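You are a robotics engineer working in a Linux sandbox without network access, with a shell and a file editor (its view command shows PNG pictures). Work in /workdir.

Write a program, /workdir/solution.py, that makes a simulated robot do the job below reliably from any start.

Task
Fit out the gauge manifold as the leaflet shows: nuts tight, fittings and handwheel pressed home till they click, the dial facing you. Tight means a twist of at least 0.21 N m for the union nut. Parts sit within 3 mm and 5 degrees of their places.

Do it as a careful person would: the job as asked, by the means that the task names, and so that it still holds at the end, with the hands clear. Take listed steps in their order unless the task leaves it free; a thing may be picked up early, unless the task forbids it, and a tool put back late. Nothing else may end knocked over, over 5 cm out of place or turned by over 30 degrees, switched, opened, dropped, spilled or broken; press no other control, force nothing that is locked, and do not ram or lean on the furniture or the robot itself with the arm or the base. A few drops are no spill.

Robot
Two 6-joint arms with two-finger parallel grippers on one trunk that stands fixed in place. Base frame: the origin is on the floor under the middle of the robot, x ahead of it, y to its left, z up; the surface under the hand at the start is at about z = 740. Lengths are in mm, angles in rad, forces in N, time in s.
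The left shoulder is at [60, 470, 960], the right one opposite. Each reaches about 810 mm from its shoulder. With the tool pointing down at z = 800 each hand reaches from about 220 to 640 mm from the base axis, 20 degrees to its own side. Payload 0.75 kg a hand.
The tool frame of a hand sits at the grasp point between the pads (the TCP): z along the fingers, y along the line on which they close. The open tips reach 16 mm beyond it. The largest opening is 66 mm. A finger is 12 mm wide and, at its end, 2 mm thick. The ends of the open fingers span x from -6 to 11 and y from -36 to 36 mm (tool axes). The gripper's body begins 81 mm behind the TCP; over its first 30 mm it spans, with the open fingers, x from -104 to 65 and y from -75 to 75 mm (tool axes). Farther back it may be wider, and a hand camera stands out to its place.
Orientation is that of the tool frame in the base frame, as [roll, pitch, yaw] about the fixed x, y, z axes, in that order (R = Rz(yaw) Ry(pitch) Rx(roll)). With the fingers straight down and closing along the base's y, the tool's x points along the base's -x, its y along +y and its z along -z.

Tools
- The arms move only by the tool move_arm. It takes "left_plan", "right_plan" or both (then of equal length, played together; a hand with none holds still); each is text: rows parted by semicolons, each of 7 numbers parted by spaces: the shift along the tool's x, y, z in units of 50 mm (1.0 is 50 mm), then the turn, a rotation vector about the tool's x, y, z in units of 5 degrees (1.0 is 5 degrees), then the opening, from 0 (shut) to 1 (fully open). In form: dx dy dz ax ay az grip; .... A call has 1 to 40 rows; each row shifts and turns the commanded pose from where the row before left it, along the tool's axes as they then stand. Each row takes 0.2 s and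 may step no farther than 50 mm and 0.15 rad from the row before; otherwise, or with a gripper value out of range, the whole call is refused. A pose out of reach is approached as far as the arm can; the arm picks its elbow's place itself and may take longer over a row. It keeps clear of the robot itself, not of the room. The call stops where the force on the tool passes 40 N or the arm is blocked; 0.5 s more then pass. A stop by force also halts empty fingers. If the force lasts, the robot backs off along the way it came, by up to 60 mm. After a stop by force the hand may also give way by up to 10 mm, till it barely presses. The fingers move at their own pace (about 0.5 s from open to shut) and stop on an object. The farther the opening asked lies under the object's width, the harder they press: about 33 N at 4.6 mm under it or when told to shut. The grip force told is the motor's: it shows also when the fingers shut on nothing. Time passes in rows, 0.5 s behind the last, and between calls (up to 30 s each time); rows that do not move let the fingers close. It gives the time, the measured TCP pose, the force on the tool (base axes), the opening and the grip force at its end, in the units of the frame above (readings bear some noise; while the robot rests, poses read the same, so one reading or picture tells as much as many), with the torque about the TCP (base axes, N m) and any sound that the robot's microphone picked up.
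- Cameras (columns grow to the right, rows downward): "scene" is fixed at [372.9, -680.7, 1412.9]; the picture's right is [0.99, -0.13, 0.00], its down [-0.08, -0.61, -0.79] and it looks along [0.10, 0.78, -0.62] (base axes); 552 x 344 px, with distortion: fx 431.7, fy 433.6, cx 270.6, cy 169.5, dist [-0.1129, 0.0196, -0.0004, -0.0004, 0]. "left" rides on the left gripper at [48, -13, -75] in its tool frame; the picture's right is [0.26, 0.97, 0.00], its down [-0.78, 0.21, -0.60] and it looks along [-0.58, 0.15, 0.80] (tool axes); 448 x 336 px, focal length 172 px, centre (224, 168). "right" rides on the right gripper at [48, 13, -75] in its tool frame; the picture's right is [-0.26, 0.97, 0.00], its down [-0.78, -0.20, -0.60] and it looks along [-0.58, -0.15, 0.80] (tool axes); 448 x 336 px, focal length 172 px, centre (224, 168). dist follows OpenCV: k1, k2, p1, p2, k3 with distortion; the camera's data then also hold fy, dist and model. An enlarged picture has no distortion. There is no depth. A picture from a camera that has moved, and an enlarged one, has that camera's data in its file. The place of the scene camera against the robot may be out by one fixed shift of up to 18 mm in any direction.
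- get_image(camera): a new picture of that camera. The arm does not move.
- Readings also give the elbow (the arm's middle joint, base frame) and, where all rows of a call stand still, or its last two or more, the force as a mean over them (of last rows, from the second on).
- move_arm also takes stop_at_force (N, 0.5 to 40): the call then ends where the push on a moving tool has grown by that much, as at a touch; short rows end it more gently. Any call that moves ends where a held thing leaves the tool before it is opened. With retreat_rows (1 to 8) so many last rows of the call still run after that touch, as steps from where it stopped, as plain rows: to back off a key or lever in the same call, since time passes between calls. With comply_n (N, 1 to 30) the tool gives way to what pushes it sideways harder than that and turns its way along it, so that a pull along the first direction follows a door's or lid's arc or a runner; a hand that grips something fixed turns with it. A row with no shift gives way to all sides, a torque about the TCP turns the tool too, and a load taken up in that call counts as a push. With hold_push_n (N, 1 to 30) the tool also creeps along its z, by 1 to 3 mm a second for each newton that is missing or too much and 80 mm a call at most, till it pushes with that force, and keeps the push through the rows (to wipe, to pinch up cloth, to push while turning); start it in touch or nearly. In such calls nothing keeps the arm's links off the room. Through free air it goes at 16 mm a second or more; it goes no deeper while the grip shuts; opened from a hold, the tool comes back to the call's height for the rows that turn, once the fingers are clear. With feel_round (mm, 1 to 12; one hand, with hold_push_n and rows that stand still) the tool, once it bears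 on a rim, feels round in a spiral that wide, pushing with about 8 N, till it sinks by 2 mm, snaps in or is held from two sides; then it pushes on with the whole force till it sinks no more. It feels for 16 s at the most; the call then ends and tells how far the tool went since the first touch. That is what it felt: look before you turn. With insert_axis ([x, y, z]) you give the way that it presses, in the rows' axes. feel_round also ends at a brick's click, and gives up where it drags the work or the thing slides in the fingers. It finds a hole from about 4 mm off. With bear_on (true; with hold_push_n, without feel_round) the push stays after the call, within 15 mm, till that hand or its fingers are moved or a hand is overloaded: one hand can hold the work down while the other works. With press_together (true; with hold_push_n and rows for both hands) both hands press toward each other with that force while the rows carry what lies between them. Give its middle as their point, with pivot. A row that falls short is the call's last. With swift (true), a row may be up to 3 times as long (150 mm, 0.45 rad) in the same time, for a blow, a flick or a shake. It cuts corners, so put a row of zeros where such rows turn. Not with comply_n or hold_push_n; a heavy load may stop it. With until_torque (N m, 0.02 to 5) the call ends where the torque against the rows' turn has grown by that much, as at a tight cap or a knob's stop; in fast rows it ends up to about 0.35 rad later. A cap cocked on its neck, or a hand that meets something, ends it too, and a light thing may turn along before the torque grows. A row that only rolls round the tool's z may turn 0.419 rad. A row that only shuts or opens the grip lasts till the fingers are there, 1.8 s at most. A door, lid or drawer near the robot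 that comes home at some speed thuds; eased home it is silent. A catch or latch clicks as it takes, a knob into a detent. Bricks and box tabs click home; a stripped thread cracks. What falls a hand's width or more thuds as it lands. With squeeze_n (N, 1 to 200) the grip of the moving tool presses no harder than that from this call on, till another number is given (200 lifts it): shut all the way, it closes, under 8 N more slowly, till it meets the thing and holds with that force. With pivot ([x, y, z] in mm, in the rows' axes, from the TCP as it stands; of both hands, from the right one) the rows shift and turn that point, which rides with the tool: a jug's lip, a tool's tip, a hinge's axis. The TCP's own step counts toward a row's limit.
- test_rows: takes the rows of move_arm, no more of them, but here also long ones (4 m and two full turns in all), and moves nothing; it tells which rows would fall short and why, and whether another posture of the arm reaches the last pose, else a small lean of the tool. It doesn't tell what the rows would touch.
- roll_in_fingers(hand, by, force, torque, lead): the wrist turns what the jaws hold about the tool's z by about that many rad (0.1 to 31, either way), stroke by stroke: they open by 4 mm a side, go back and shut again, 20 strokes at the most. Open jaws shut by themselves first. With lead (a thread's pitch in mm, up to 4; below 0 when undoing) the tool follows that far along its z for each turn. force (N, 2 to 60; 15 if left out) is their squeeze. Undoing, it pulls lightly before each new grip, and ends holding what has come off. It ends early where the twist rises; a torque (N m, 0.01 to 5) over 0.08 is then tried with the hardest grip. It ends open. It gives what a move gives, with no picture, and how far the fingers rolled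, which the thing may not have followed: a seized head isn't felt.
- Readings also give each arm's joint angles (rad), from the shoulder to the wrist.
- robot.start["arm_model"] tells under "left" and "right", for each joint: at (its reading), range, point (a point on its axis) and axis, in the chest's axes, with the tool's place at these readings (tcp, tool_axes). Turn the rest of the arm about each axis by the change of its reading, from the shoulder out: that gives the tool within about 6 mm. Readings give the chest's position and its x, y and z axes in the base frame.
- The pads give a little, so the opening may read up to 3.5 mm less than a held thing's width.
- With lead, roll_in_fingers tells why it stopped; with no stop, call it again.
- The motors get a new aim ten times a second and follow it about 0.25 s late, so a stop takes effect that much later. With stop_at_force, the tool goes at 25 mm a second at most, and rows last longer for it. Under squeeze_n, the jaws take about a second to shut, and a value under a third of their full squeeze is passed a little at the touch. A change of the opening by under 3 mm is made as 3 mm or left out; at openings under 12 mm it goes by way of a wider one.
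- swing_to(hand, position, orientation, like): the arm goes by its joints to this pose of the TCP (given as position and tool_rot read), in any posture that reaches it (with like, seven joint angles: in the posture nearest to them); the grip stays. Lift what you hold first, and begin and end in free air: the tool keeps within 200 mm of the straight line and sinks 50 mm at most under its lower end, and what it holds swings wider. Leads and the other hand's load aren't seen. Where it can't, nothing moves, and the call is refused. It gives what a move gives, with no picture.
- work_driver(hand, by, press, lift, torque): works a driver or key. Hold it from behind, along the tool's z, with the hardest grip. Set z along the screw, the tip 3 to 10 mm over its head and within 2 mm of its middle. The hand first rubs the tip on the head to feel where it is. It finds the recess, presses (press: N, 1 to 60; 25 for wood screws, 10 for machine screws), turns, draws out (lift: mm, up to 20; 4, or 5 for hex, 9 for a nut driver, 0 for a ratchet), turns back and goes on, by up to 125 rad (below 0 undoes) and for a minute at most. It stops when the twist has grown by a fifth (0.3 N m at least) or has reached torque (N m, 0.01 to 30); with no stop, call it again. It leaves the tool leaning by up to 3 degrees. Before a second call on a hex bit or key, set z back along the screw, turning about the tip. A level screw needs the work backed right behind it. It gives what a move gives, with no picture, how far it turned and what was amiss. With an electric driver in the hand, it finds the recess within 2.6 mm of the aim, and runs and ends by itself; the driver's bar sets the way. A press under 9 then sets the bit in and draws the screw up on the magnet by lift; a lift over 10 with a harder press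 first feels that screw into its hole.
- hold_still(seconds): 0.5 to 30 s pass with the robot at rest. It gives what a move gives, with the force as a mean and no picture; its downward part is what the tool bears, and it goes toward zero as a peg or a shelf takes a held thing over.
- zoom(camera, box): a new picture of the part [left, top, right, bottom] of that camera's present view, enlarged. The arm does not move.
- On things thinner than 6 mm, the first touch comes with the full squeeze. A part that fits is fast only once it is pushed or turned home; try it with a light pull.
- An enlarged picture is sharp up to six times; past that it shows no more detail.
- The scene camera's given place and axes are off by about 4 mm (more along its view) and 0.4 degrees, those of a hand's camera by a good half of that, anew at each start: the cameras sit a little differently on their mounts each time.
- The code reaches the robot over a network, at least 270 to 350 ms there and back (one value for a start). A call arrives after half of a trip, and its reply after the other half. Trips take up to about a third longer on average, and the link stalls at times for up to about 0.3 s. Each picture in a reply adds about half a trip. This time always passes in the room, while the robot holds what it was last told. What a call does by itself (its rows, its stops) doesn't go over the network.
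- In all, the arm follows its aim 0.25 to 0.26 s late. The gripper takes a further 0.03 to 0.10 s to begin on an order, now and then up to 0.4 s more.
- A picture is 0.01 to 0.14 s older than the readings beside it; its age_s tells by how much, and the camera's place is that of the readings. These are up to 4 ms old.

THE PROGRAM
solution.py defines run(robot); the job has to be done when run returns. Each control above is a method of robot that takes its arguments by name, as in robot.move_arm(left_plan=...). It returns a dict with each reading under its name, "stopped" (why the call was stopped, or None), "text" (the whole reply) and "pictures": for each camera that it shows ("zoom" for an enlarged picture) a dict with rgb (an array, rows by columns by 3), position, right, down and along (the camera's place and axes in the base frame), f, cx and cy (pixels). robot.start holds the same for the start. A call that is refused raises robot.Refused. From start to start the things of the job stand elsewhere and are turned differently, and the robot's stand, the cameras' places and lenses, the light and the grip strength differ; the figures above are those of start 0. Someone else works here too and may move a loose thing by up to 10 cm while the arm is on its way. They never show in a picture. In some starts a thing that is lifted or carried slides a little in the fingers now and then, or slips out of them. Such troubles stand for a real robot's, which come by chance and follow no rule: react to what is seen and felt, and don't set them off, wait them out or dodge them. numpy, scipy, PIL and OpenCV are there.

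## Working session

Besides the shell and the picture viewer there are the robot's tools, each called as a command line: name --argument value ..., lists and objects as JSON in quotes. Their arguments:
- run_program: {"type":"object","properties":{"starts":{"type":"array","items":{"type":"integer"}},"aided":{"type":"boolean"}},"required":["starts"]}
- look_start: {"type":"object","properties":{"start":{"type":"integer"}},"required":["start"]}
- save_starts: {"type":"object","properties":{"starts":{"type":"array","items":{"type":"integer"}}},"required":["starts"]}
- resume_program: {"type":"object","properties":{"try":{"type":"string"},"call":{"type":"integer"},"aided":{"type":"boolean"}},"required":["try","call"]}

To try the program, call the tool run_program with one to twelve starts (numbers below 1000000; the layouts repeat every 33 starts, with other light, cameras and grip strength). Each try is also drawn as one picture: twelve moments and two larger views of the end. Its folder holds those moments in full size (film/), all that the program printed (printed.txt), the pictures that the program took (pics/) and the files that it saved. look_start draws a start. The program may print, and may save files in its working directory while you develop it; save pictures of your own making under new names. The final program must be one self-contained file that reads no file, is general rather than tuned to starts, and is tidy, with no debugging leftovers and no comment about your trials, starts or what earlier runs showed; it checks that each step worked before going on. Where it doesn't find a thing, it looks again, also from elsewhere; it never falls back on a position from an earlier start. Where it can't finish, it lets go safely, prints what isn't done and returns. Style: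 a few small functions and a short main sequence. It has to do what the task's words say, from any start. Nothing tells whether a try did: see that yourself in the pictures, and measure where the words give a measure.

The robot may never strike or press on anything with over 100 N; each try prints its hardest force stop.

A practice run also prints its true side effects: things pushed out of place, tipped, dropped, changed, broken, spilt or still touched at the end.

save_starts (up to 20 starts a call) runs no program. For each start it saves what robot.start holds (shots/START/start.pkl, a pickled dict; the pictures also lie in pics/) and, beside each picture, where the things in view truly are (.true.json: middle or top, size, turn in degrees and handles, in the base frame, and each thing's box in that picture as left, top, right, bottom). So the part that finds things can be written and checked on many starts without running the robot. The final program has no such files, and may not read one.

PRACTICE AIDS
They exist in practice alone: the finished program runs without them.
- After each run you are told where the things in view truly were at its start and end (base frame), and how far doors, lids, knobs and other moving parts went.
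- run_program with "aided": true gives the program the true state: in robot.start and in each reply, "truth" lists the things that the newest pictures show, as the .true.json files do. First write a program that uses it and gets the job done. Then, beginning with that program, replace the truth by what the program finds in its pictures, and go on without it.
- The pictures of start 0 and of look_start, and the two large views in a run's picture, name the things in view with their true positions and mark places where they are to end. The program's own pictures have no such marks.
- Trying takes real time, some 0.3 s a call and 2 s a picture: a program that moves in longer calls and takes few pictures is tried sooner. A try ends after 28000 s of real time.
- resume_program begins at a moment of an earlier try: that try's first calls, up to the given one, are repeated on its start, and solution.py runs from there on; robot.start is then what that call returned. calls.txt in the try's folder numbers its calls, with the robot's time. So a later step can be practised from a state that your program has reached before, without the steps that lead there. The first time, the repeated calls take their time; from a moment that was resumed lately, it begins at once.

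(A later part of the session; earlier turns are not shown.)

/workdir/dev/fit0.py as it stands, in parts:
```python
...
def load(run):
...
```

```bash
cd /workdir/dev; cat src/45_plan.py src/50_moves.py
```

```text
# ---------------------------------------------------------------- planning

# Width of each part where it is gripped, and heights of the fingertips over its foot, the best first.
GRIPS = {"ferrule": (16, [6.5]), "nut": (32, [4, 8, 11]), "handwheel": (32, [8, 12, 16]), "hose": (18, [39, 43]),
         "vent": (25, [54, 60]), "sensor": (30, [50, 62, 74]), "dial": (49, [71.5])}
FINGER_GAP = 4.5


def opening_for(kind):
    return GRIPS[kind][0] + 2 * FINGER_GAP


def side_hold(tilt, height, ahead=0.0):
    """The tool's pose in the frame of a round part, with the pads along the part's axis."""
    R, lean = attitude(0, tilt), np.sin(np.radians(tilt))
    return Pose(vec(ahead + 3.4 * lean, 0, height + 4.85 * lean) - R @ vec(PAD_X, 0, TIP_Z), R)


def rim_hold(yaw, tilt, height):
    """The tool's pose in the dial's frame, with the pads on the rim of its case."""
    x, y, z = attitude(yaw, tilt).T
    across = unit(np.cross(z, [1, 0, 0]))
    across *= np.sign(across @ y)
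    R = np.column_stack([np.cross(across, z), across, z])
    return Pose(UP * height - R @ vec(PAD_X, 0, 7), R)


@cache
def holds(kind):
    """All ways to hold a kind of part, as cost and tool pose in its frame, the cheapest first."""
    heights = GRIPS[kind][1]
    if kind == "dial":
        ways = [(tilt + 0.03 * abs(yaw), rim_hold(yaw, tilt, heights[0]))
                for tilt in range(0, 70, 4) for yaw in range(-80, 81, 10)]
    else:
        ways = [(tilt + 6 * rank + 3 * abs(ahead), side_hold(tilt, height, ahead))
                for tilt in range(0, 70, 4) for rank, height in enumerate(heights) for ahead in (0, -3, 3)]
    return sorted(ways, key=lambda way: way[0])


def strain(arm, pose):
    """A cost for the wrist's posture; infinite out of reach and near the wrist's limits."""
    if arm.stretch(pose) > 599:
        return np.inf
    q = arm.joints_for(pose)
    if not (0.25 < q[4] < 2.1 and abs(q[3]) < 1.5 and abs(q[5]) < 2.8):
        return np.inf
    return 2 * abs(q[3]) + 2 * abs(q[5]) + 0.3 * max(0, arm.stretch(pose) - 555)


def room_for(arm, pose, width, solids):
    """Clearance of the fingers, or of the rest of the arm beyond a margin if that is less."""
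    fingers, body = hand_points(round(width), arm.side)
    joints = links(arm.joints_for(pose) + arm.calibration[3:9])[0] + arm.shoulder
    forearm = distances(np.linspace(joints[2], joints[3], 12), solids).min() - 35
    return min(clearance(pose @ fingers, solids), clearance(pose @ body, solids) - 3, forearm - 3)


def best_spin(arm, kind, frame, hold, solids, lift, limit):
    """The cheapest tool pose for this hold on a part in this frame, if it costs less than the limit."""
    spins = [0.0] if kind == "dial" else np.radians(np.arange(0, 360, 10))
    poses = [frame @ upright([0, 0, 0], spin) @ hold for spin in spins]
    costs = [max(strain(arm, pose), strain(arm, pose.shifted(UP * lift))) for pose in poses]
    best = limit, None
    for k in np.argsort(costs):
        if costs[k] >= best[0]:
            break
        room = room_for(arm, poses[k], opening_for(kind), solids)
        cost = costs[k] + 2 * max(0, 3.5 - room) ** 2
        if room > -0.5 and cost < best[0]:
            best = cost, poses[k]
    return best


@dataclass
class Carry:
    cost: float
    arm: Arm = None
    pick: Pose = None
    place: Pose = None


def plan_carry(cell, part, seat, limit=200.0):
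    """The cheapest way for one arm to take a part and put it on a seat."""
    solids, best = cell.obstacles(part), Carry(limit)
    lift = 30 if part.kind in PORTS else 15
    for base, hold in holds(part.kind):
        for arm in cell.arms:
            if base >= best.cost:
                return best
            first, pick = best_spin(arm, part.kind, part.pose, hold, solids, lift, best.cost - base)
            if pick:
                second, place = best_spin(arm, part.kind, seat, hold, solids, lift, best.cost - base - first)
                if place:
                    best = Carry(base + first + second, arm, pick, place)
    return best


def plan_strokes(cell, nut):
    """The arm, its hold on the nut and the range of turns of that hold that screw the nut best."""
    solids, best = cell.obstacles(nut), (-np.inf, None)
    for arm in cell.arms:
        spins = np.radians(arm.heading_to(nut.foot) + np.arange(-85, 86, 5))
        for tilt in range(0, 48, 4):
            hold, run = side_hold(tilt, 4, -PAD_X * np.cos(np.radians(tilt)) ** 8), []
            for spin in spins:
                pose = upright(nut.foot, spin) @ hold
                free = strain(arm, pose) < 17 and room_for(arm, pose, opening_for("nut"), solids) > 2
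                run = run + [spin] if free else []
                merit = min(5 * len(run), 175) - 2.5 * tilt
                if len(run) > 6 and merit > best[0]:
                    best = merit, (arm, hold, run[-1], run[0])
    if not best[1]:
        raise Failed("no arm can turn the nut")
    return best[1]


def path_room(arm, path, solids):
    """The least clearance along a path of joint angles."""
    room = np.inf
    for q in path:
        pose = arm.tool_at(q)
        room = min(room, room_for(arm, pose, max(arm.width, arm.opening), solids))
        if arm.held:
            room = min(room, clearance(pose @ arm.grasp @ hull_points(arm.held.kind), solids))
    return room


def by_joints(start, end):
    count = int(np.abs((end - start) / [0.05, 0.05, 0.08, 0.1, 0.1, 0.12]).max()) + 1
    return list(np.linspace(start, end, count + 1)[1:])


def route(arm, goal, solids):
    """Joint angles that lead up, across and down to the goal, as low as leaves good room."""
    start, best = arm.pose, (-np.inf, None)
    for height in (0, 100, 130, 160, 190, 220, 250):
        over = [arm.within_reach(pose.shifted(UP * max(height - pose.p[2], rise)), 600)
                for pose, rise in ((start, 0), (goal, 12))]
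        across = by_joints(arm.joints_for(over[0]), arm.joints_for(over[1]))
        up, down = arm.straight(over[0], 25), arm.straight(goal, 10, over[1])
        room = min(path_room(arm, across, solids) - 10, path_room(arm, up + down, solids) + 4)
        if room > best[0]:
            best = room, up + across + down
        if room > 6:
            break
    return best


# ---------------------------------------------------------------- handling

PAD = vec(PAD_X, 0, 11)
THREAD_PITCH, TIGHT = 1.5, 0.33

# Heights of a part's foot where it meets its seat, and where it is home.
SEATS = {"ferrule": (56.0, 51.0), "nut": (57.0, 47.7), "handwheel": (62.0, 49.5), **dict.fromkeys(PORTS, (66.2, 38.0))}


def travel(cell, arm, goal):
    cell.use(arm)
    arm.drive(route(arm, goal, cell.obstacles(arm.held))[1])


def pick(cell, arm, part, pose):
    hold = part.pose.inv() @ pose
    arm.opening = opening_for(part.kind)
    travel(cell, arm, pose.shifted(UP * (part.foot[2] + SHAPES[part.kind][-1][1] + 8 - (pose @ PAD)[2]).clip(15, 30)))
    if not cell.look_at(arm, part):
        return False
    arm.lower(part.pose @ hold, PAD, 0.8)
    arm.grip(0)
    arm.held, arm.grasp = part, arm.pose.inv() @ part.pose
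    arm.grasp.p[1] -= (arm.grasp @ (UP * (hold @ PAD)[2]))[1]
    if part.kind in PORTS:
        draw_out(arm)
    arm.go(arm.pose.shifted(UP * 15), step=8)
    return True


def draw_out(arm):
    start, pull = arm.pose, 0.0
    height = 0.0
    for _ in range(30):
        before, height = height, arm.press(start, arm.grasp.p, -pull, -3.0)
        pull += 1.5 if height - before < 1.5 else -1.0 if height - before > 4.5 else 0.0
        if height > 23:
            return
    raise Failed("stuck in the rack")


def bring(cell, arm, place, foot):
    """Hold the part just over a place; tell the tool's pose with the part's foot there."""
    goal = Pose(foot - place.R @ arm.grasp.p, place.R)
    travel(cell, arm, goal.shifted(UP * 15))
    arm.sight(arm.picture(), cell.solids(arm.held))
    arm.lower(goal.shifted(UP * 2), arm.grasp.p, 0.5)
    return goal


def push_in(arm, goal, depth, most):
    """Press the held part down, harder as it sticks, till it is that deep or clicks; tell the depth."""
    force, height = 0.0, (arm.pose @ arm.grasp.p - goal @ arm.grasp.p)[2]
    for _ in range(80):
        before, height = height, arm.press(goal, arm.grasp.p, force, 1.0 if height > -3 else 2.0)
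        if -height > depth or "snap" in arm.reply["text"] or force >= most:
            break
        if before - height < 0.5:
            force = min(most, force + max(1.0, force / 4))
    return -height


def release(arm):
    part = arm.held
    arm.ease()
    arm.grip(opening_for(part.kind))
    arm.held = None
    arm.go(arm.pose.shifted(UP * 15), step=8)


def screw(cell, nut):
    arm, hold, first, last = plan_strokes(cell, nut)
    turned = 0.0
    arm.opening = opening_for("nut")
    travel(cell, arm, (upright(nut.foot, first) @ hold).shifted(UP * 20))
    arm.sight(arm.picture(), cell.solids())
    while turned < 1500:
        arm.lower(upright(nut.foot, first) @ hold, PAD, 1.0)
        arm.grip(0)
        start, angle, tight = arm.pose, 0.0, False
        while angle < np.degrees(first - last) - 3 and not tight:
            angle = min(angle + (3 if arm.twist > 0.19 else 14), np.degrees(first - last))
            pose = start.swung(nut.foot, -np.radians(angle)).shifted(-UP * THREAD_PITCH * angle / 360)
            arm.drive([arm.joints_for(pose)], push=3)
            tight = arm.twist > TIGHT
        turned += angle
        nut.foot[2] = max(SEATS["nut"][1], nut.foot[2] - THREAD_PITCH * angle / 360)
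        arm.ease()
        arm.grip(opening_for("nut"))
        if tight:
            return
        spins = np.linspace(first - np.radians(angle), first, 2 + int(angle / 7))[1:]
        arm.drive([arm.joints_for(upright(nut.foot, spin) @ hold) for spin in spins])
    raise Failed("a nut did not come tight")


def free_spot(cell):
    """A clear place on the bench that both arms reach well."""
    spots = lattice(np.arange(-160, -79, 10), np.arange(-220, 180, 10), [0])
    room = distances(spots + 5 * UP, cell.solids()).min(1)
    far = np.max([np.linalg.norm((spots - arm.shoulder)[:, :2], axis=1) for arm in cell.arms], 0)
    return upright(spots[np.argmin(far.clip(540) - 8 * room.clip(0, 50))])


def set_down(cell, part, carry, spot):
    if pick(cell, carry.arm, part, carry.pick):
        push_in(carry.arm, bring(cell, carry.arm, carry.place, spot.p), 2.5, 2)
        release(carry.arm)
        part.pose = spot


def fit(cell, kind, y):
    meet, home = SEATS[kind]
    seat = upright([0, y, home + (3 if kind == "ferrule" else 0)])
    for _ in range(6):
        spare = [part for part in cell.parts if part.kind == kind and not part.fitted]
        spot = free_spot(cell)
        limit = 200 if kind in PORTS else plan_carry(cell, Part(kind, spot), seat).cost + 25
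        part, carry = min(((part, plan_carry(cell, part, seat, limit)) for part in spare), key=lambda way: way[1].cost)
        if not carry.arm:
            part, carry = min(((part, plan_carry(cell, part, spot)) for part in spare), key=lambda way: way[1].cost)
            if not carry.arm:
                raise Failed(f"no arm can get at the {kind}")
            set_down(cell, part, carry, spot)
        elif pick(cell, carry.arm, part, carry.pick):
            break
    arm = carry.arm
    goal = bring(cell, arm, carry.place, vec(0, y, meet))
    depth = push_in(arm, goal, {"nut": 5.0, "ferrule": 4.0}.get(kind, 99), 6 if kind == "nut" else 30)
    release(arm)
    part.pose, part.fitted = upright([0, y, meet - depth]), True
    if kind == "nut":
        screw(cell, part)
```

```bash
cd /workdir/dev; cat xh.py xs.py e7.py build.py sect.sh show.py
```

```text
import pickle
np.set_printoptions(precision=2,suppress=True,linewidth=170)
LOG=[]
def keep(tag,**k): LOG.append(dict(tag=tag,**k))
def dump(): pickle.dump(LOG,open('log.pkl','wb'))
def plain(pic): return dict(rgb=pic.rgb.astype(np.uint8),f=pic.f,centre=pic.centre,p=pic.pose.p,R=pic.pose.R,covered=pic.covered)
def true_parts(truth,M=None):
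    if M is None:
        d=[t for t in truth if t['name']=='dial gauge'][0]; M=vec(*d['centre'][:2],740)+[-110,40,0]
    return M,[(t['name'],vec(*t['centre'])-M,t['yaw'],t['tilt']) for t in truth]
class Spy:
    """logs every call"""
    def __init__(s,robot):
        s._r=robot; s.start=robot.start; s.Refused=robot.Refused; s.n=0; s.f=open('spy.txt','w'); s.calls=[]; s.truth=None
    def __getattr__(s,name):
        fn=getattr(s._r,name)
        def call(**k):
            r=fn(**k); s.n+=1
            if r.get('truth'): s.truth=r['truth']
            s.calls.append((name,k,{a:b for a,b in r.items() if a not in('pictures','truth','arm_model')}))
            short={a:(b if not a.endswith('_plan') else '%d rows'%(b.count(';')+1)) for a,b in k.items()}
            s.f.write(f'#{s.n} {name} {short}\n'+(r['text']+'\n' if name not in('zoom','get_image') else '')); s.f.flush()
            return r
        return call
    def note(s,*a): s.f.write('>> '+' '.join(str(x) for x in a)+'\n'); s.f.flush()
    def save(s): pickle.dump(s.calls,open('calls.pkl','wb'))
_drive=Arm.drive
def drive(s,path,*a,**k):
    r=_drive(s,path,*a,**k)
    s.robot.note('goal',np.degrees(path[-1]),'miss',np.degrees(s.q-path[-1]),'read-aim',np.degrees(s.q-s.aim),'sense',s.sense.astype(int),'reach %.0f'%np.linalg.norm(links(s.aim)[0][3]))
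    return r
Arm.drive=drive
# dev harness: tracing, checkpoints
import os,functools,time
def extra(a): return ' '.join(l for l in a.reply['text'].split('\n') if not l.startswith(('left','right','chest','t:')))
def trace(name):
    f=globals()[name]
    if name in('plan_carry','travel'): return
    @functools.wraps(f)
    def g(*a,**k):
        t0=time.time(); SPY.note('BEGIN',name,[x.kind+str(x.foot) if isinstance(x,Part) else x.name if isinstance(x,Arm) else x for x in a if not isinstance(x,(Cell,Pose))])
        r=f(*a,**k); SPY.note('END',name,'%.1fs'%(time.time()-t0),r if isinstance(r,(float,bool,int)) else (r.arm and r.arm.name,round(r.cost,1),r.arm and round(np.degrees(np.arccos(-r.pick.R[2,2])))) if isinstance(r,Carry) else '')
        return r
    globals()[name]=g
_press=Arm.press
def press(a,g,pt,f,sink=1.0):
    h=_press(a,g,pt,f,sink); a.robot.note('press %.1f'%f,a.pose@pt-g@pt,'F',a.reply.get(a.name+'_mean force',[0,0,0])[2],'tilt',np.degrees(a.pose.minus(g)[3:]),'w',a.width,extra(a)); return h
Arm.press=press
_settle=Arm.settle
def settle(a,*x):
    n=a.robot.n; m=_settle(a,*x); a.robot.note('settle',a.robot.n-n,m); return m
Arm.settle=settle
def truth(c,a,near):
    c.robot.get_image(camera=a.name)
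    c.robot.note('truth',[(x['name'].split()[-1],np.round(vec(*x['centre'])-c.M,1).tolist(),x['yaw'],x['tilt']) for x in c.robot.truth if np.hypot(*(vec(*x['centre'])-c.M-near)[:2])<14])
def checkpoint(c,tag):
    r=c.robot; c.robot=None
    for a in c.arms: a.robot=None; a.reply={k:v for k,v in a.reply.items() if k not in('pictures','truth')}
    def flat(x):
        if isinstance(x,Pose): return ('Pose',x.p,x.R)
        if isinstance(x,Part): return ('Part',x.kind,flat(x.pose),x.fitted)
        if isinstance(x,list): return [flat(y) for y in x]
        if isinstance(x,tuple): return ('T',[flat(y) for y in x])
        return x
    pickle.dump(dict(n=r.n,M=c.M,parts=flat(c.parts),active=c.active and c.active.name,arms=[{k:flat(v) for k,v in vars(a).items()} for a in c.arms],views={k:{x:y for x,y in v.items()} for k,v in r.start['pictures'].items()}),open(f'ck_{tag}.pkl','wb'))
    c.robot=r
    for a in c.arms: a.robot=r
    r.note('CHECKPOINT',tag,r.n)
def restore(robot,path):
    global SPY
    d=pickle.load(open(path,'rb')); SPY=robot=Spy(robot); robot.start=dict(robot.start,pictures=d['views']); robot.n=d['n']
    def un(x):
        if isinstance(x,list): return [un(y) for y in x]
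        if isinstance(x,tuple): return Pose(*x[1:]) if x[0]=='Pose' else Part(x[1],un(x[2]),x[3]) if x[0]=='Part' else tuple(un(x[1]))
        return x
    c=Cell.__new__(Cell); c.robot=robot; c.M=d['M']; c.parts=un(d['parts']); c.arms=[]
    for v in d['arms']:
        a=Arm.__new__(Arm); vars(a).update({k:un(x) for k,x in v.items()}); a.robot=robot; c.arms.append(a)
    c.active=next((a for a in c.arms if a.name==d['active']),None); return c
def setup(robot):
    global SPY
    SPY=robot=Spy(robot); c=Cell(robot); M,T=true_parts(robot.start['truth'])
    for n,p,_,_ in T:
        k=n.split()[-1]
        if k in('ferrule','nut','handwheel'): c.parts.append(Part(k,upright([p[0],p[1],0])))
    c.M=M; c.find_manifold()
    for a in c.arms: c.calibrate(a)
    return c
def look_truth(c,a,part):
    a.sight(a.picture(),c.solids())
    if part.kind in PORTS: return True
    T=[vec(*x['centre'])-c.M for x in c.robot.truth if x['name'].split()[-1]==part.kind and x['centre'][2]<760]
    others=[p for p in c.parts if p is not part and p.kind==part.kind]
    T=[t for t in T if all(np.hypot(*(t-o.foot)[:2])>6 for o in others)]
    t=min(T,key=lambda t:np.hypot(*(t-part.foot)[:2])); d=np.hypot(*(t-part.foot)[:2]); part.pose=upright([*t[:2],0]); c.robot.note('look',d); return d<4
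Cell.look_at=look_truth
for n in('set_down','travel','pick','draw_out','bring','push_in','release','screw','plan_carry','plan_strokes','fit'): trace(n)
_tw=Arm.twist.fget
def tw(a):
    v=_tw(a); a.robot.note('twist %.2f'%v,'p',a.pose.p,'F',a.reply[a.name+'_wrist_force']); return v
Arm.twist=property(tw)
STEPS=[(k,PORTS[n],n) for k in('ferrule','nut') for n in('dial','hose','sensor','vent')]+[(n,PORTS[n],'') for n in('hose','vent','dial','sensor')]+[('handwheel',VALVE_Y,'')]
def run(robot):
    c=setup(robot); checkpoint(c,'cal')
    try:
        for kind,y,n in STEPS:
            fit(c,kind,y); truth(c,c.active,vec(0,y,0)); checkpoint(c,kind+n)
    except Exception as e:
        import traceback; print(traceback.format_exc()[-300:])
    dump()
import sys,glob,os
os.chdir(os.path.dirname(os.path.abspath(__file__)))
s=''.join(open(f).read() for f in sorted(glob.glob('src/*.py')))
open('sol.py','w').write(s)
for f in sys.argv[1:]: s+='\n\n'+open(f).read()
open('../solution.py','w').write(s)
compile(s,'solution.py','exec')
#!/bin/bash
# sect.sh run from_checkpoint to_checkpoint
awk "/CHECKPOINT $2 /{f=1} /CHECKPOINT $3 /{f=0} f" /workdir/runs/$1/spy.txt | grep -E '^>>|stop' | grep -v '>> goal' | sed 's/  */ /g; s/^>> //' | cut -c1-${4:-150}
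import pickle,cv2,numpy as np,sys
sys.path.insert(0,'/workdir/dev'); from plot import grid
# show.py run cols scale [indices...]
L=[l for l in pickle.load(open(f'/workdir/runs/{sys.argv[1]}/log.pkl','rb')) if 'pic' in l]
idx=[int(i) for i in sys.argv[4:]] or range(len(L)); s=float(sys.argv[3]); ims=[]
for i in idx:
    im=cv2.resize(cv2.rotate(L[i]['pic']['rgb'],cv2.ROTATE_180)[...,::-1],(int(448*s),int(336*s)),interpolation=cv2.INTER_AREA)
    cv2.putText(im,f"{i} {L[i]['tag']}",(3,12),0,0.45,(0,255,255)); ims.append(im)
grid(ims,int(sys.argv[2]),'/tmp/a.png')
```

```bash
cd /workdir/dev; ./sect.sh 026_start5 nutvent hose 170 | grep -v "stops so far" | head -120; ls ../runs/026_start5 ../runs/026_start5/film
```

```text
CHECKPOINT nutvent 597
BEGIN fit ['hose', -78.0]
BEGIN pick ['left', 'hose[110. 30. 4.]']
settle 4 [-0.49 -0.2 4.07]
BEGIN draw_out ['left']
END draw_out 8.5s 
END pick 20.6s True
BEGIN bring ['left', array([ 0. , -78. , 66.2])]
settle 2 [0.4 0.16 0.93]
END bring 7.0s 
BEGIN push_in ['left', 99, 30]
stopped in row 2 (left hand): the force on the tool passed its limit at 40 N (the readings are from after the stop); the commanded pose is now the measured one
stopped in row 3 (left hand): the force on the tool passed its limit at 49 N (the readings are from after the stop); the commanded pose is now the measured one
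END push_in 27.3s 61.62005453493711
BEGIN release ['left']
END release 2.9s 
END fit 57.8s 
truth [('ferrule', [0.0, -78.0, 57.0], 38.0, 0), ('nut', [0.0, -78.0, 57.0], 120.0, 0)]
../runs/026_start5:
calls.txt
ck_cal.pkl
ck_dial.pkl
ck_ferruledial.pkl
ck_ferrulehose.pkl
ck_ferrulesensor.pkl
ck_ferrulevent.pkl
ck_handwheel.pkl
ck_hose.pkl
ck_nutdial.pkl
ck_nuthose.pkl
ck_nutsensor.pkl
ck_nutvent.pkl
ck_sensor.pkl
ck_vent.pkl
film
film.png
log.pkl
pics
printed.txt
solution.py
spy.txt

../runs/026_start5/film:
00_0s.png
01_46s.png
02_82s.png
03_147s.png
04_235s.png
05_332s.png
06_508s.png
07_664s.png
08_820s.png
09_1011s.png
10_1184s.png
11_1405s.png
```

View /workdir/start0/pics/000_scene.png

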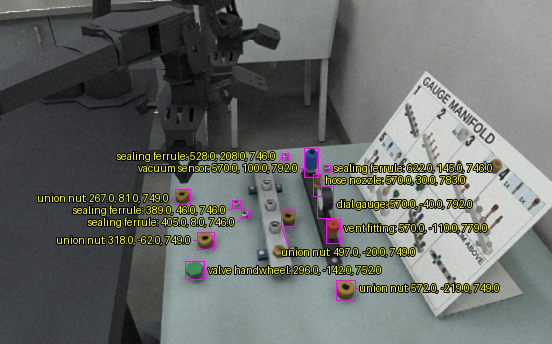

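```bash
cd /workdir/dev; cat > sect.sh <<'E'
#!/bin/bash
# sect.sh run from_checkpoint to_checkpoint
awk "/CHECKPOINT $2 /{f=1} /CHECKPOINT $3 /{f=0} f" /workdir/runs/$1/spy.txt | grep -E '^>>|^stopped' | grep -v '>> goal' | sed 's/stops so far.*//; s/  */ /g; s/^>> //' | cut -c1-${4:-150}
E
./sect.sh 026_start5 nutvent hose 170 | head -70
```

```text
CHECKPOINT nutvent 597
BEGIN fit ['hose', -78.0]
BEGIN pick ['left', 'hose[110. 30. 4.]']
settle 4 [-0.49 -0.2 4.07]
BEGIN draw_out ['left']
press -0.0 [-1.04 0.28 0.03] F 0 tilt [ 0.2 0.14 -0.39] w 16.7 
press -1.5 [-1.35 0.38 0.12] F 0 tilt [ 0.01 0.43 -0.32] w 16.7 
press -3.0 [-0.18 -0.23 2.03] F 0 tilt [ 0.06 0. -0.22] w 16.7 
press -3.0 [ 0.41 -0.55 2.83] F 0 tilt [-0.01 -0.09 -0.21] w 16.7 
press -4.5 [ 0.75 -0.83 3.92] F 0 tilt [ 0.13 -0.4 -0.21] w 16.7 
press -6.0 [ 0.65 -0.93 4.73] F 0 tilt [ 0.13 -0.26 -0.16] w 16.7 
press -7.5 [ 0.87 -0.67 5.77] F 0 tilt [ 0.21 -0.32 -0.17] w 16.7 
press -9.0 [ 4.4 -3.07 15.27] F 0 tilt [-0.38 -1.26 -0.24] w 16.7 
press -8.0 [ 6.15 -4.47 27.42] F 0 tilt [-0.54 -1.94 -0.78] w 16.7 
END draw_out 8.5s 
END pick 20.6s True
BEGIN bring ['left', array([ 0. , -78. , 66.2])]
settle 2 [0.4 0.16 0.93]
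END bring 7.0s 
BEGIN push_in ['left', 99, 30]
press 0.0 [ 0.26 -1.5 0.67] F 0 tilt [-0.51 -0.01 -0. ] w 16.7 
press 1.0 [ 0.28 -1.47 0.66] F 0 tilt [-0.51 -0.01 -0. ] w 16.7 
press 2.0 [ 0.39 -1.22 0.68] F 0 tilt [-0.48 0.01 0.01] w 16.7 
press 3.0 [-0.05 -0.8 0.64] F 0 tilt [-0.35 0.12 0.04] w 16.7 
press 4.0 [-0.23 -0.56 0.66] F 0 tilt [-0.34 0.31 0.15] w 16.7 
press 5.0 [-0.76 -0.17 0.74] F 0 tilt [ 0.11 0.07 -0.14] w 16.7 
press 6.2 [-0.4 -0.68 0.56] F 0 tilt [-0.08 -0.04 -0.16] w 16.7 
press 7.8 [-0.13 -0.34 0.42] F 0 tilt [-0.22 0.18 0.23] w 16.7 
press 9.8 [-1.35 1.12 0.35] F 0 tilt [0.29 0.32 0.17] w 16.7 
press 12.2 [-2.17 1.76 0.21] F 0 tilt [0.53 0.52 0.12] w 16.7 
press 15.3 [-3.48 3.58 -0.3 ] F 0 tilt [ 0.77 0.88 -0.04] w 16.7 
press 15.3 [-3.75 3.73 -0.7 ] F 0 tilt [ 0.8 0.62 -0.08] w 16.7 
press 19.1 [-4.61 4.9 -1.15] F 0 tilt [1.14 0.76 0.11] w 16.7 
press 23.8 [-6.57 6.25 -2.63] F 0 tilt [ 1.4 1.42 -0.04] w 16.7 
press 23.8 [-6.78 6.65 -2.95] F 0 tilt [ 1.47 1.48 -0.03] w 16.7 
press 29.8 [-23.02 32.15 -62.08] F 0 tilt [7.8 5.77 0.17] w 10.8 
stopped in row 2 (left hand): the force on the tool passed its limit at 40 N (the readings are from after the stop); the commanded pose is now the measured one
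press 29.8 [-16.37 21.21 -61.51] F 0 tilt [5.61 3.94 0.51] w 10.6 
stopped in row 3 (left hand): the force on the tool passed its limit at 49 N (the readings are from after the stop); the commanded pose is now the measured one
press 30.0 [-16.35 20.13 -61.62] F 0 tilt [5.08 3.21 0.18] w 10.6 
END push_in 27.3s 61.62005453493711
BEGIN release ['left']
END release 2.9s 
END fit 57.8s 
truth [('ferrule', [0.0, -78.0, 57.0], 38.0, 0), ('nut', [0.0, -78.0, 57.0], 120.0, 0)]
```

```bash
cd /workdir/dev; ./sect.sh 026_start5 nuthose nutsensor 120 | grep twist | awk '{printf "%s ", $2} END{print ""}';  ./sect.sh 026_start5 nutdial nuthose 120 | grep twist | awk '{printf "%s ", $2} END{print ""}'; ./sect.sh 026_start5 ferrulevent nutdial 120 | grep twist | awk '{printf "%s ", $2} END{print ""}'; cat ../runs/026_start5/printed.txt | tail -30 | cut -c1-400
```

```text
-0.01 0.05 0.05 0.04 0.04 0.06 0.06 0.06 0.06 0.03 0.03 0.08 0.08 0.03 0.03 0.06 0.06 0.03 0.03 0.05 0.05 0.06 0.06 0.10 -0.03 0.08 0.08 0.01 0.01 0.09 0.09 0.12 0.12 0.09 0.09 0.05 0.05 0.05 0.05 0.02 0.02 0.03 0.03 0.05 0.05 0.05 0.05 0.05 0.00 0.10 0.10 -0.00 -0.00 0.03 0.03 0.06 0.06 0.11 0.11 0.10 0.10 0.08 0.08 0.11 0.11 0.05 0.05 0.09 0.09 0.05 0.05 0.08 0.01 0.10 0.10 0.06 0.06 0.05 0.05 0.08 0.08 0.03 0.03 0.04 0.04 0.04 0.04 0.11 0.11 0.05 0.05 0.07 0.07 -0.02 -0.02 0.04 -0.02 0.05 0.05 0.04 0.04 0.09 0.09 0.05 0.05 0.05 0.05 0.06 0.06 0.07 0.07 0.01 0.01 0.06 0.06 0.11 0.11 0.09 0.09 0.07 0.04 0.06 0.06 0.09 0.09 0.09 0.09 0.10 0.10 0.17 0.17 0.27 0.27 0.13 0.13 0.47 
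-0.02 0.03 0.03 0.09 0.09 0.09 0.09 0.06 0.06 0.06 0.06 0.05 0.05 0.09 0.09 0.05 0.05 0.10 0.10 0.08 0.08 0.04 0.04 0.13 -0.05 0.01 0.01 0.09 0.09 0.04 0.04 0.10 0.10 0.08 0.08 0.09 0.09 0.06 0.06 0.15 0.15 0.06 0.06 0.04 0.04 0.10 0.10 0.11 0.01 0.03 0.03 0.02 0.02 0.09 0.09 0.04 0.04 0.03 0.03 0.03 0.03 0.05 0.05 0.14 0.14 0.06 0.06 0.08 0.08 0.06 0.06 0.12 -0.09 0.05 0.05 0.12 0.12 0.06 0.06 0.09 0.09 0.07 0.07 0.11 0.11 0.07 0.07 0.07 0.07 0.05 0.05 0.09 0.09 0.10 0.10 0.08 0.00 0.05 0.05 0.06 0.06 0.01 0.01 0.05 0.05 0.11 0.11 0.08 0.08 0.06 0.06 0.11 0.11 0.13 0.13 0.08 0.08 0.09 0.09 0.12 0.03 0.08 0.08 0.16 0.16 0.02 0.02 0.15 0.15 0.03 0.03 0.02 0.02 0.45 
-0.01 0.09 0.09 0.06 0.06 0.08 0.08 0.08 0.08 0.05 0.05 0.02 0.02 0.04 0.04 0.08 0.08 0.04 0.04 0.03 0.03 -0.01 -0.01 0.06 -0.02 0.09 0.09 0.12 0.12 0.09 0.09 0.06 0.06 0.10 0.10 0.09 0.09 0.04 0.04 0.01 0.01 0.08 0.08 0.03 0.03 0.06 0.06 -0.01 -0.05 0.09 0.09 0.06 0.06 0.11 0.11 0.05 0.05 0.09 0.09 0.07 0.07 0.08 0.08 0.03 0.03 0.03 0.03 0.03 0.03 0.01 0.01 0.05 -0.04 0.14 0.14 0.08 0.08 0.05 0.05 0.12 0.12 0.06 0.06 0.11 0.11 0.10 0.10 0.05 0.05 0.06 0.06 0.15 0.15 0.08 0.08 0.08 -0.01 0.13 0.13 0.02 0.02 0.02 0.02 0.06 0.06 0.07 0.07 0.04 0.04 0.01 0.01 0.06 0.06 0.06 0.06 -0.00 -0.00 0.08 0.08 0.02 -0.01 0.11 0.11 0.10 0.10 0.09 0.09 0.13 0.13 0.01 0.01 0.15 0.15 0.41 
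```

```bash
cd /workdir/dev; ./sect.sh 026_start5 hose handwheel 110 | grep -v "^settle" | head -150
```

```text
CHECKPOINT hose 644
BEGIN fit ['vent', -12.0]
BEGIN pick ['right', 'vent[ 110. -110. 4.]']
BEGIN draw_out ['right']
press -0.0 [-0.2 0.48 0.39] F 0 tilt [ 0.05 -0.07 0.05] w 23.8 
press -1.5 [ 0.07 -0.67 0.42] F 0 tilt [-0.11 -0.06 0.08] w 23.8 
press -3.0 [ 0.35 -0.47 1.36] F 0 tilt [-0.05 -0.14 0.08] w 23.8 
press -4.5 [1.09 0.24 2.92] F 0 tilt [-0.11 -0.34 0.15] w 23.8 
press -4.5 [1.72 0.6 3.89] F 0 tilt [-0.04 -0.45 0.14] w 23.8 
press -6.0 [2.67 1.32 8.41] F 0 tilt [ 0.08 -0.77 0.35] w 23.8 
press -5.0 [ 4.21 2.34 13.45] F 0 tilt [ 0.34 -1.16 0.43] w 23.8 
press -4.0 [ 4. 2.47 18.24] F 0 tilt [ 0.41 -1.24 0.35] w 23.8 
press -3.0 [ 1.09 0.93 18.13] F 0 tilt [ 0.07 -0.62 0.36] w 23.8 
press -4.5 [ 1.18 1.29 21.29] F 0 tilt [ 0.22 -0.65 0.29] w 23.6 
press -4.5 [ 2.4 0.92 24.75] F 0 tilt [ 0.39 -0.82 0.38] w 23.6 
END draw_out 10.2s 
END pick 23.2s True
BEGIN bring ['right', array([ 0. , -12. , 66.2])]
END bring 10.8s 
BEGIN push_in ['right', 99, 30]
press 0.0 [ 0.75 1.75 -6.69] F 0 tilt [ 0.08 -0.09 -0.05] w 23.6 
press 1.0 [ -1.42 -2.44 -12.72] F 0 tilt [-0.63 0.5 -0.07] w 23.6 
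press 1.0 [ 2.78 0.77 -15.13] F 0 tilt [-0. -0.26 -0.05] w 23.6 
press 1.0 [ 2.6 0.97 -15.38] F 0 tilt [-0.03 -0.28 0. ] w 23.6 
press 2.0 [ 2.67 1.11 -15.35] F 0 tilt [-0.02 -0.29 0. ] w 23.6 
press 3.0 [ 2.88 0.97 -15.33] F 0 tilt [-0.07 -0.35 0.03] w 23.6 
press 4.0 [ 2.9 1.37 -15.17] F 0 tilt [ 0.01 -0.31 0. ] w 23.6 
press 5.0 [ 2.6 1.04 -15.26] F 0 tilt [-0.06 -0.24 0. ] w 23.6 
press 6.2 [ 1.65 0.22 -15.47] F 0 tilt [-0.27 -0.06 0.01] w 23.6 
press 7.8 [ 1.22 -0.27 -15.53] F 0 tilt [-0.38 0.04 0.02] w 23.6 
press 9.8 [ 0.44 -1.25 -15.82] F 0 tilt [-0.68 0.29 0.02] w 23.6 
press 12.2 [ -2.35 -3.46 -16.38] F 0 tilt [-0.91 0.31 0.25] w 23.6 
press 12.2 [ -2.64 -3.53 -16.66] F 0 tilt [-0.95 0.32 0.11] w 23.6 
press 15.3 [ -3.34 -2.37 -17.04] F 0 tilt [-0.79 0.39 0.22] w 23.8 
press 19.1 [ -7.59 -9.35 -35.95] F 0 tilt [-2.15 2.03 -0.17] w 21.4 
press 19.1 [ -6.24 -6.75 -44.06] F 0 tilt [-1.77 1.94 -0.23] w 20.8 heard: snap 
END push_in 15.5s 44.06210319436117
BEGIN release ['right']
END release 2.5s 
END fit 52.2s 
truth [('fitting', [0.0, -12.0, 73.0], -85.0, 0)]
CHECKPOINT vent 696
BEGIN fit ['dial', 120.0]
BEGIN pick ['right', 'dial[110. -40. 4.]']
BEGIN draw_out ['right']
press -0.0 [-0.77 -0.63 1.93] F 0 tilt [-0.14 0.07 0.27] w 47.8 
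press -0.0 [0.02 0.1 3.59] F 0 tilt [ 0.12 0.03 -0.1 ] w 47.8 
press -0.0 [ 0.01 -0.16 4.86] F 0 tilt [ 0.15 -0.03 -0.11] w 47.8 
press -1.5 [-0.47 0.63 6.1 ] F 0 tilt [ 0.41 0.1 -0.03] w 47.8 
press -3.0 [-0.13 0.3 7.32] F 0 tilt [ 0.42 0.24 -0.55] w 47.8 
press -4.5 [0.06 0.39 7.75] F 0 tilt [ 0.32 0.1 -0.49] w 47.8 
press -6.0 [ 3.67 0.53 13.56] F 0 tilt [ 0.93 -0.29 -1.03] w 47.8 
press -5.0 [ 4.81 0.49 18.14] F 0 tilt [ 0.78 -0.7 -0.78] w 47.8 
press -4.0 [ 4.71 3.67 27.8 ] F 0 tilt [ 0.95 -1.36 -0.32] w 47.8 
END draw_out 7.7s 
END pick 16.7s True
BEGIN bring ['right', array([ 0. , 120. , 66.2])]
END bring 21.1s 
BEGIN push_in ['right', 99, 30]
press 0.0 [-0.02 0.9 0.45] F 0 tilt [ 0.04 -0.21 -0.07] w 47.6 
press 1.0 [ 0.51 1.45 -0.02] F 0 tilt [-0.16 0.02 -0.01] w 47.6 
press 2.0 [1.14 1.61 0.46] F 0 tilt [-0.13 -0.09 -0.04] w 47.6 
press 3.0 [0.58 1.06 0.04] F 0 tilt [-0.09 -0.19 -0.03] w 47.6 
press 4.0 [0.49 0.58 0.57] F 0 tilt [ 0.04 -0.36 -0.14] w 47.6 
press 5.0 [-0.45 -0.52 0.37] F 0 tilt [-0.29 -0.23 0.06] w 47.6 
press 6.2 [-0.39 -0.24 0.08] F 0 tilt [-0.25 -0.21 -0.01] w 47.6 
press 7.8 [-0.75 -0.57 0.15] F 0 tilt [-0.41 -0.02 -0.06] w 47.6 
press 9.8 [-0.71 -0.84 0.34] F 0 tilt [-0.47 0.03 -0.12] w 47.6 
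press 12.2 [-1.29 -1.38 0.02] F 0 tilt [-0.55 0.04 0.01] w 47.6 
press 15.3 [-3.06 -2.2 0.15] F 0 tilt [-0.69 0.16 -0.03] w 47.6 
press 19.1 [-4.15 -3.15 0.27] F 0 tilt [-0.96 0.37 0.01] w 47.6 
stopped in row 2 (right hand): the force on the tool passed its limit at 40 N (the readings are from after the
press 23.8 [-5.95 -3.96 1.42] F 0 tilt [-1.18 0.53 0.14] w 47.6 
stopped in row 4 (right hand): the force on the tool passed its limit at 40 N (the readings are from after the
press 29.8 [ -9.21 -10.96 0.29] F 0 tilt [-3.22 1.46 0.35] w 47.6 
press 29.8 [-10.55 -11.36 -0.83] F 0 tilt [-3.04 2.33 0.06] w 47.6 
press 29.8 [-10.24 -11.29 -1.16] F 0 tilt [-3.07 2.25 0.06] w 47.6 
press 30.0 [-10.13 -11.09 -0.99] F 0 tilt [-3.03 2.23 0.06] w 47.6 
END push_in 33.0s 0.9881694470272464
BEGIN release ['right']
END release 4.8s 
END fit 75.7s 
truth [('ferrule', [0.0, 120.0, 57.0], -111.0, 0), ('gauge', [1.0, 129.0, 104.0], -91.0, 12), ('nut', [0.0, 12
CHECKPOINT dial 750
BEGIN fit ['sensor', 54.0]
BEGIN pick ['left', 'sensor[110. 100. 4.]']
BEGIN draw_out ['left']
press -0.0 [-0.08 0.4 1.6 ] F 0 tilt [ 0.16 0.03 -0.04] w 28.7 
press -0.0 [0.17 0.26 2.06] F 0 tilt [ 0.17 -0.01 0.02] w 28.7 
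press -1.5 [-0.13 0.3 3.95] F 0 tilt [0.28 0.11 0.01] w 28.7 
press -1.5 [-0.5 0.29 4.15] F 0 tilt [ 0.39 0.11 -0.02] w 28.7 
press -3.0 [-0.6 0.41 5.02] F 0 tilt [ 0.4 0.13 -0.01] w 28.7 
press -4.5 [ 0.45 -0.67 7.36] F 0 tilt [ 0.17 -0.18 -0.04] w 28.7 
press -4.5 [ 0.64 -0.21 7.77] F 0 tilt [ 0.14 -0.11 -0.07] w 28.7 
press -6.0 [ 0.71 -0.29 8.97] F 0 tilt [ 0.09 -0.07 -0.01] w 28.7 
press -7.5 [ 0.75 -0.52 10.08] F 0 tilt [ 0.06 -0.08 0.06] w 28.7 
press -9.0 [ 1.74 -0.92 13.3 ] F 0 tilt [ 0.12 -0.48 -0.1 ] w 28.7 
press -9.0 [ 2.79 -1.73 18.19] F 0 tilt [-0.11 -0.78 -0.1 ] w 28.7 
press -8.0 [ 3.48 -1.97 24.43] F 0 tilt [-0.29 -1.03 -0.06] w 28.7 
END draw_out 12.0s 
END pick 26.9s True
BEGIN bring ['left', array([ 0. , 54. , 66.2])]
END bring 14.7s 
BEGIN push_in ['left', 99, 30]
press 0.0 [-0.08 0.75 1.03] F 0 tilt [ 0.57 0.22 -0.08] w 28.7 
press 0.0 [0. 0.58 1.15] F 0 tilt [ 0.53 0.2 -0.09] w 28.7 
press 1.0 [-0.01 0.55 1.16] F 0 tilt [ 0.53 0.2 -0.1 ] w 28.7 
press 2.0 [0.2 0.34 1.32] F 0 tilt [ 0.5 0.17 -0.09] w 28.7 
press 3.0 [ 0.06 -0.09 0.9 ] F 0 tilt [ 0.33 0.25 -0.09] w 28.7 
press 4.0 [0.34 0.2 0.86] F 0 tilt [ 0.31 0.27 -0.04] w 28.7 
press 5.0 [ 0.53 -0.07 1.19] F 0 tilt [ 0.04 0.43 -0. ] w 28.7 
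press 6.2 [ 0.4 -0.25 1.14] F 0 tilt [-0.1 0.45 0.32] w 28.7 
press 7.8 [ 0.34 -0.15 1.01] F 0 tilt [-0.19 0.56 0.41] w 28.7 
press 9.8 [-0.38 -0.25 1.02] F 0 tilt [-0.27 1.05 0.82] w 28.7 
press 12.2 [-2.02 -1.28 1.34] F 0 tilt [-1.35 1.51 0.84] w 28.7 
press 15.3 [-3.62 -2.97 0.74] F 0 tilt [-1.72 1.75 0.59] w 28.7 
press 15.3 [-3.49 -3.2 1.04] F 0 tilt [-1.8 1.71 0.56] w 28.7 
press 19.1 [-13.1 -8.55 -0.44] F 0 tilt [-2.58 3.29 0.67] w 28.9 
press 19.1 [-22.5 -13.9 -3.37] F 0 tilt [-2.67 4.21 0.14] w 28.8 
press 19.1 [-32.97 -17.33 -21.6 ] F 0 tilt [-2. 5.67 0.26] w 28.7 
press 19.1 [-34.8 -20.34 -25.52] F 0 tilt [-3.34 5.34 0.61] w 28.7 
press 19.1 [-29.76 -10.51 -52.2 ] F 0 tilt [-1.78 5.96 0.97] w 28.8 
press 19.1 [-33.08 -12.07 -76.14] F 0 tilt [-1.45 6.44 1.11] w 28.6 
press 19.1 [-31.56 -13.21 -76.85] F 0 tilt [-2.28 5.38 0.95] w 28.4 
stopped in row 2 (left hand): the force on the tool passed its limit at 41 N (the readings are from after the 
press 19.1 [-32.01 -12.35 -76.04] F 0 tilt [-2.07 5.28 1.2 ] w 28.6 
stopped in row 3 (left hand): the force on the tool passed its limit at 40 N (the readings are from after the 
press 23.8 [-32.19 -12.93 -75.88] F 0 tilt [-2.26 5.49 1.15] w 28.6 
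stopped in row 3 (left hand): the force on the tool passed its limit at 57 N (the readings are from after the 
press 29.8 [-32.77 -13.41 -76.06] F 0 tilt [-2.92 5.98 2.05] w 28.6 
stopped in row 3 (left hand): the force on the tool passed its limit at 47 N (the readings are from after the 
press 30.0 [-32.86 -14. -76.26] F 0 tilt [-3.33 5.89 2.05] w 28.6 
END push_in 35.9s 76.26187453264394
BEGIN release ['left']
END release 4.8s 
END fit 82.5s 
truth [('ferrule', [0.0, 54.0, 57.0], 65.0, 0), ('nut', [0.0, 54.0, 57.0], -70.0, 0)]
CHECKPOINT sensor 813
BEGIN fit ['handwheel', -140.0]
BEGIN set_down ['handwheel[-37. 212. 0.]', Carry(cost=np.float64(0.30479429226209687), arm=<<run_path>.Arm obj
BEGIN pick ['left', 'handwheel[-37. 212. 0.]']
look 0.0
END pick 11.2s True
BEGIN bring ['left', array([-160., -10., 0.])]
END bring 8.5s 
BEGIN push_in ['left', 2.5, 2]
press 0.0 [ 0.57 -1.15 1.9 ] F 0 tilt [ 0. -0.48 0.1 ] w 30.4 
press 1.0 [ 0.65 -1.35 1.6 ] F 0 tilt [ 0.03 -0.47 0.1 ] w 30.4 
press 2.0 [ 0.47 -1.15 1.74] F 0 tilt [ 0.1 -0.45 0.18] w 30.4 
END push_in 2.9s -1.7396547817546413
```

```bash
cd /workdir/dev; python3 - <<'E'
import pickle
L=[l for l in pickle.load(open('/workdir/runs/018_start6/log.pkl','rb')) if 'pic' in l]
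print([(i,l['tag'],[k for k in l if k not in('pic','tag')]) for i,l in enumerate(L)])
E
python3 show.py 018_start6 4 0.8; cat e8.py e6.py e5.py
```

```text
[(0, 'over', ['t', 'tool']), (1, 'grip', ['t', 'tool']), (2, 'lift', ['t', 'tool']), (3, 'above', ['t', 'tool']), (4, 'over', ['t', 'tool']), (5, 'grip', ['t', 'tool']), (6, 'lift', ['t', 'tool']), (7, 'above', ['t', 'tool']), (8, 'nut', ['t', 'tool']), (9, 'over', ['t', 'tool']), (10, 'grip', ['t', 'tool']), (11, 'lift', ['t', 'tool']), (12, 'above', ['t', 'tool']), (13, 'hose', ['t', 'tool']), (14, 'hose', ['t', 'tool']), (15, 'over', ['t', 'tool']), (16, 'grip', ['t', 'tool']), (17, 'lift', ['t', 'tool']), (18, 'above', ['t', 'tool']), (19, 'wheel', ['t', 'tool'])]
def run(robot):
    robot=Spy(robot); a=Arm(robot,'left'); b=Arm(robot,'right'); out={}; pt=vec(3,0,20); Cell.park(None,b); h=-1.1
    for trial in range(8):
      r,t,dy=[(560,0,0),(590,0,20),(575,20,-20),(590,20,0),(585,40,10),(540,10,0),(595,10,-15),(570,30,25)][trial]
      for name,rest,gain,learn in(('r.3 g.5',.3,.5,0),('r1 g.5',1,.5,0),('r.3 g.8',.3,.8,0),('r.3 g.3',.3,.3,0),('r.3 g.5 L',.3,.5,1)):
        globals().update(REST=rest,GAIN=gain); R=attitude(np.degrees(h)+dy,t); g=Pose(a.shoulder+rot_z(h)@vec(r,0,50)*[1,1,1]+HAND*R[:,2],R); g=a.within_reach(g,r)
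        a.sag=JOINT_SAG.copy(); a.swing(a.within_reach(g.shifted(vec(-25,10,30)),r)); a.go(g.shifted(UP*12),step=8); a.go(g.shifted(UP*4),step=4); L=[]
        err=lambda:np.r_[rot_z(-h)@(a.pose@pt-g@pt),np.degrees(np.linalg.norm(a.pose.minus(g)[3:]))]
        L.append(err())
        for k in range(4): a.drive([a.step_to(g,pt,True)]); L.append(err())
        for k in range(5): a.press(g,pt,None if learn else 0,1.5); L.append(err())
        for k in range(4): a.press(g,pt,None if learn else 0,-3); L.append(err())
        out.setdefault(name,[]).append(L)
    pickle.dump(out,open('out.pkl','wb'))
def run(robot):
    robot,c,M=setup(robot); L,R=c.arms; c.calibrate(L); c.calibrate(R)
    first=True
    for tag,yaw,w in(('side',-40,24),('back',50,24),('back',50,66),('back',50,0),('front',-130,24),('front',-130,42),('side2',-205,24),('diag',-85,24)):
        g=Pose(vec(-100,220,150),attitude(yaw,0)); L.opening=w
        L.swing(g); L.grip(w)
        t=L.pose@vec(0,0,-60)
        if first: v=c.view_of(R,t,60,44,330,-0.15); print(R.stretch(v),np.degrees(R.joints_for(v))); R.swing(v); first=False
        p=R.picture(t,105)
        keep(tag+str(w),pic=plain(p),tool=(L.pose.p,L.pose.R),w=L.width)
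    dump()
def run(robot):
    robot,c,M=setup(robot); a=c.arms[1]; c.calibrate(a); out=[]
    KP=vec(100,400,400,20,60,20)
    pt=vec(PAD_X,0,16); a.grip(3)
    for p,tilt,dy in((vec(0,-112,38),0,0),(vec(0,21,38),25,0),(vec(0,21,38),25,30)):
        g=holding(p,a.heading_to(p)+dy,tilt,16); travel(c,a,g.shifted(UP*30)); a.go(g.shifted(UP*8),step=5); a.settle(g.shifted(UP*5),pt)
        lower(a,g,pt,0 if not tilt else 2); base=a.aim.copy(); J=jacobian(a.q,a.pose@pt-a.shoulder)[:3]/1000; x0=a.pose@pt
        for f in list(range(0,34,3)):
            a.play_rows(a.rows_through([base+J.T@vec(0,0,-f)/KP])+[np.zeros(6)]*3); r=a.reply
            F=vec(*r['right_mean force']); out.append(np.r_[f,a.pose@pt-x0,F,np.degrees(a.q-a.aim),J.T@F,r['right_ft_torque']])
        a.go(g.shifted(UP*40))
    np.save('press.npy',out)
```

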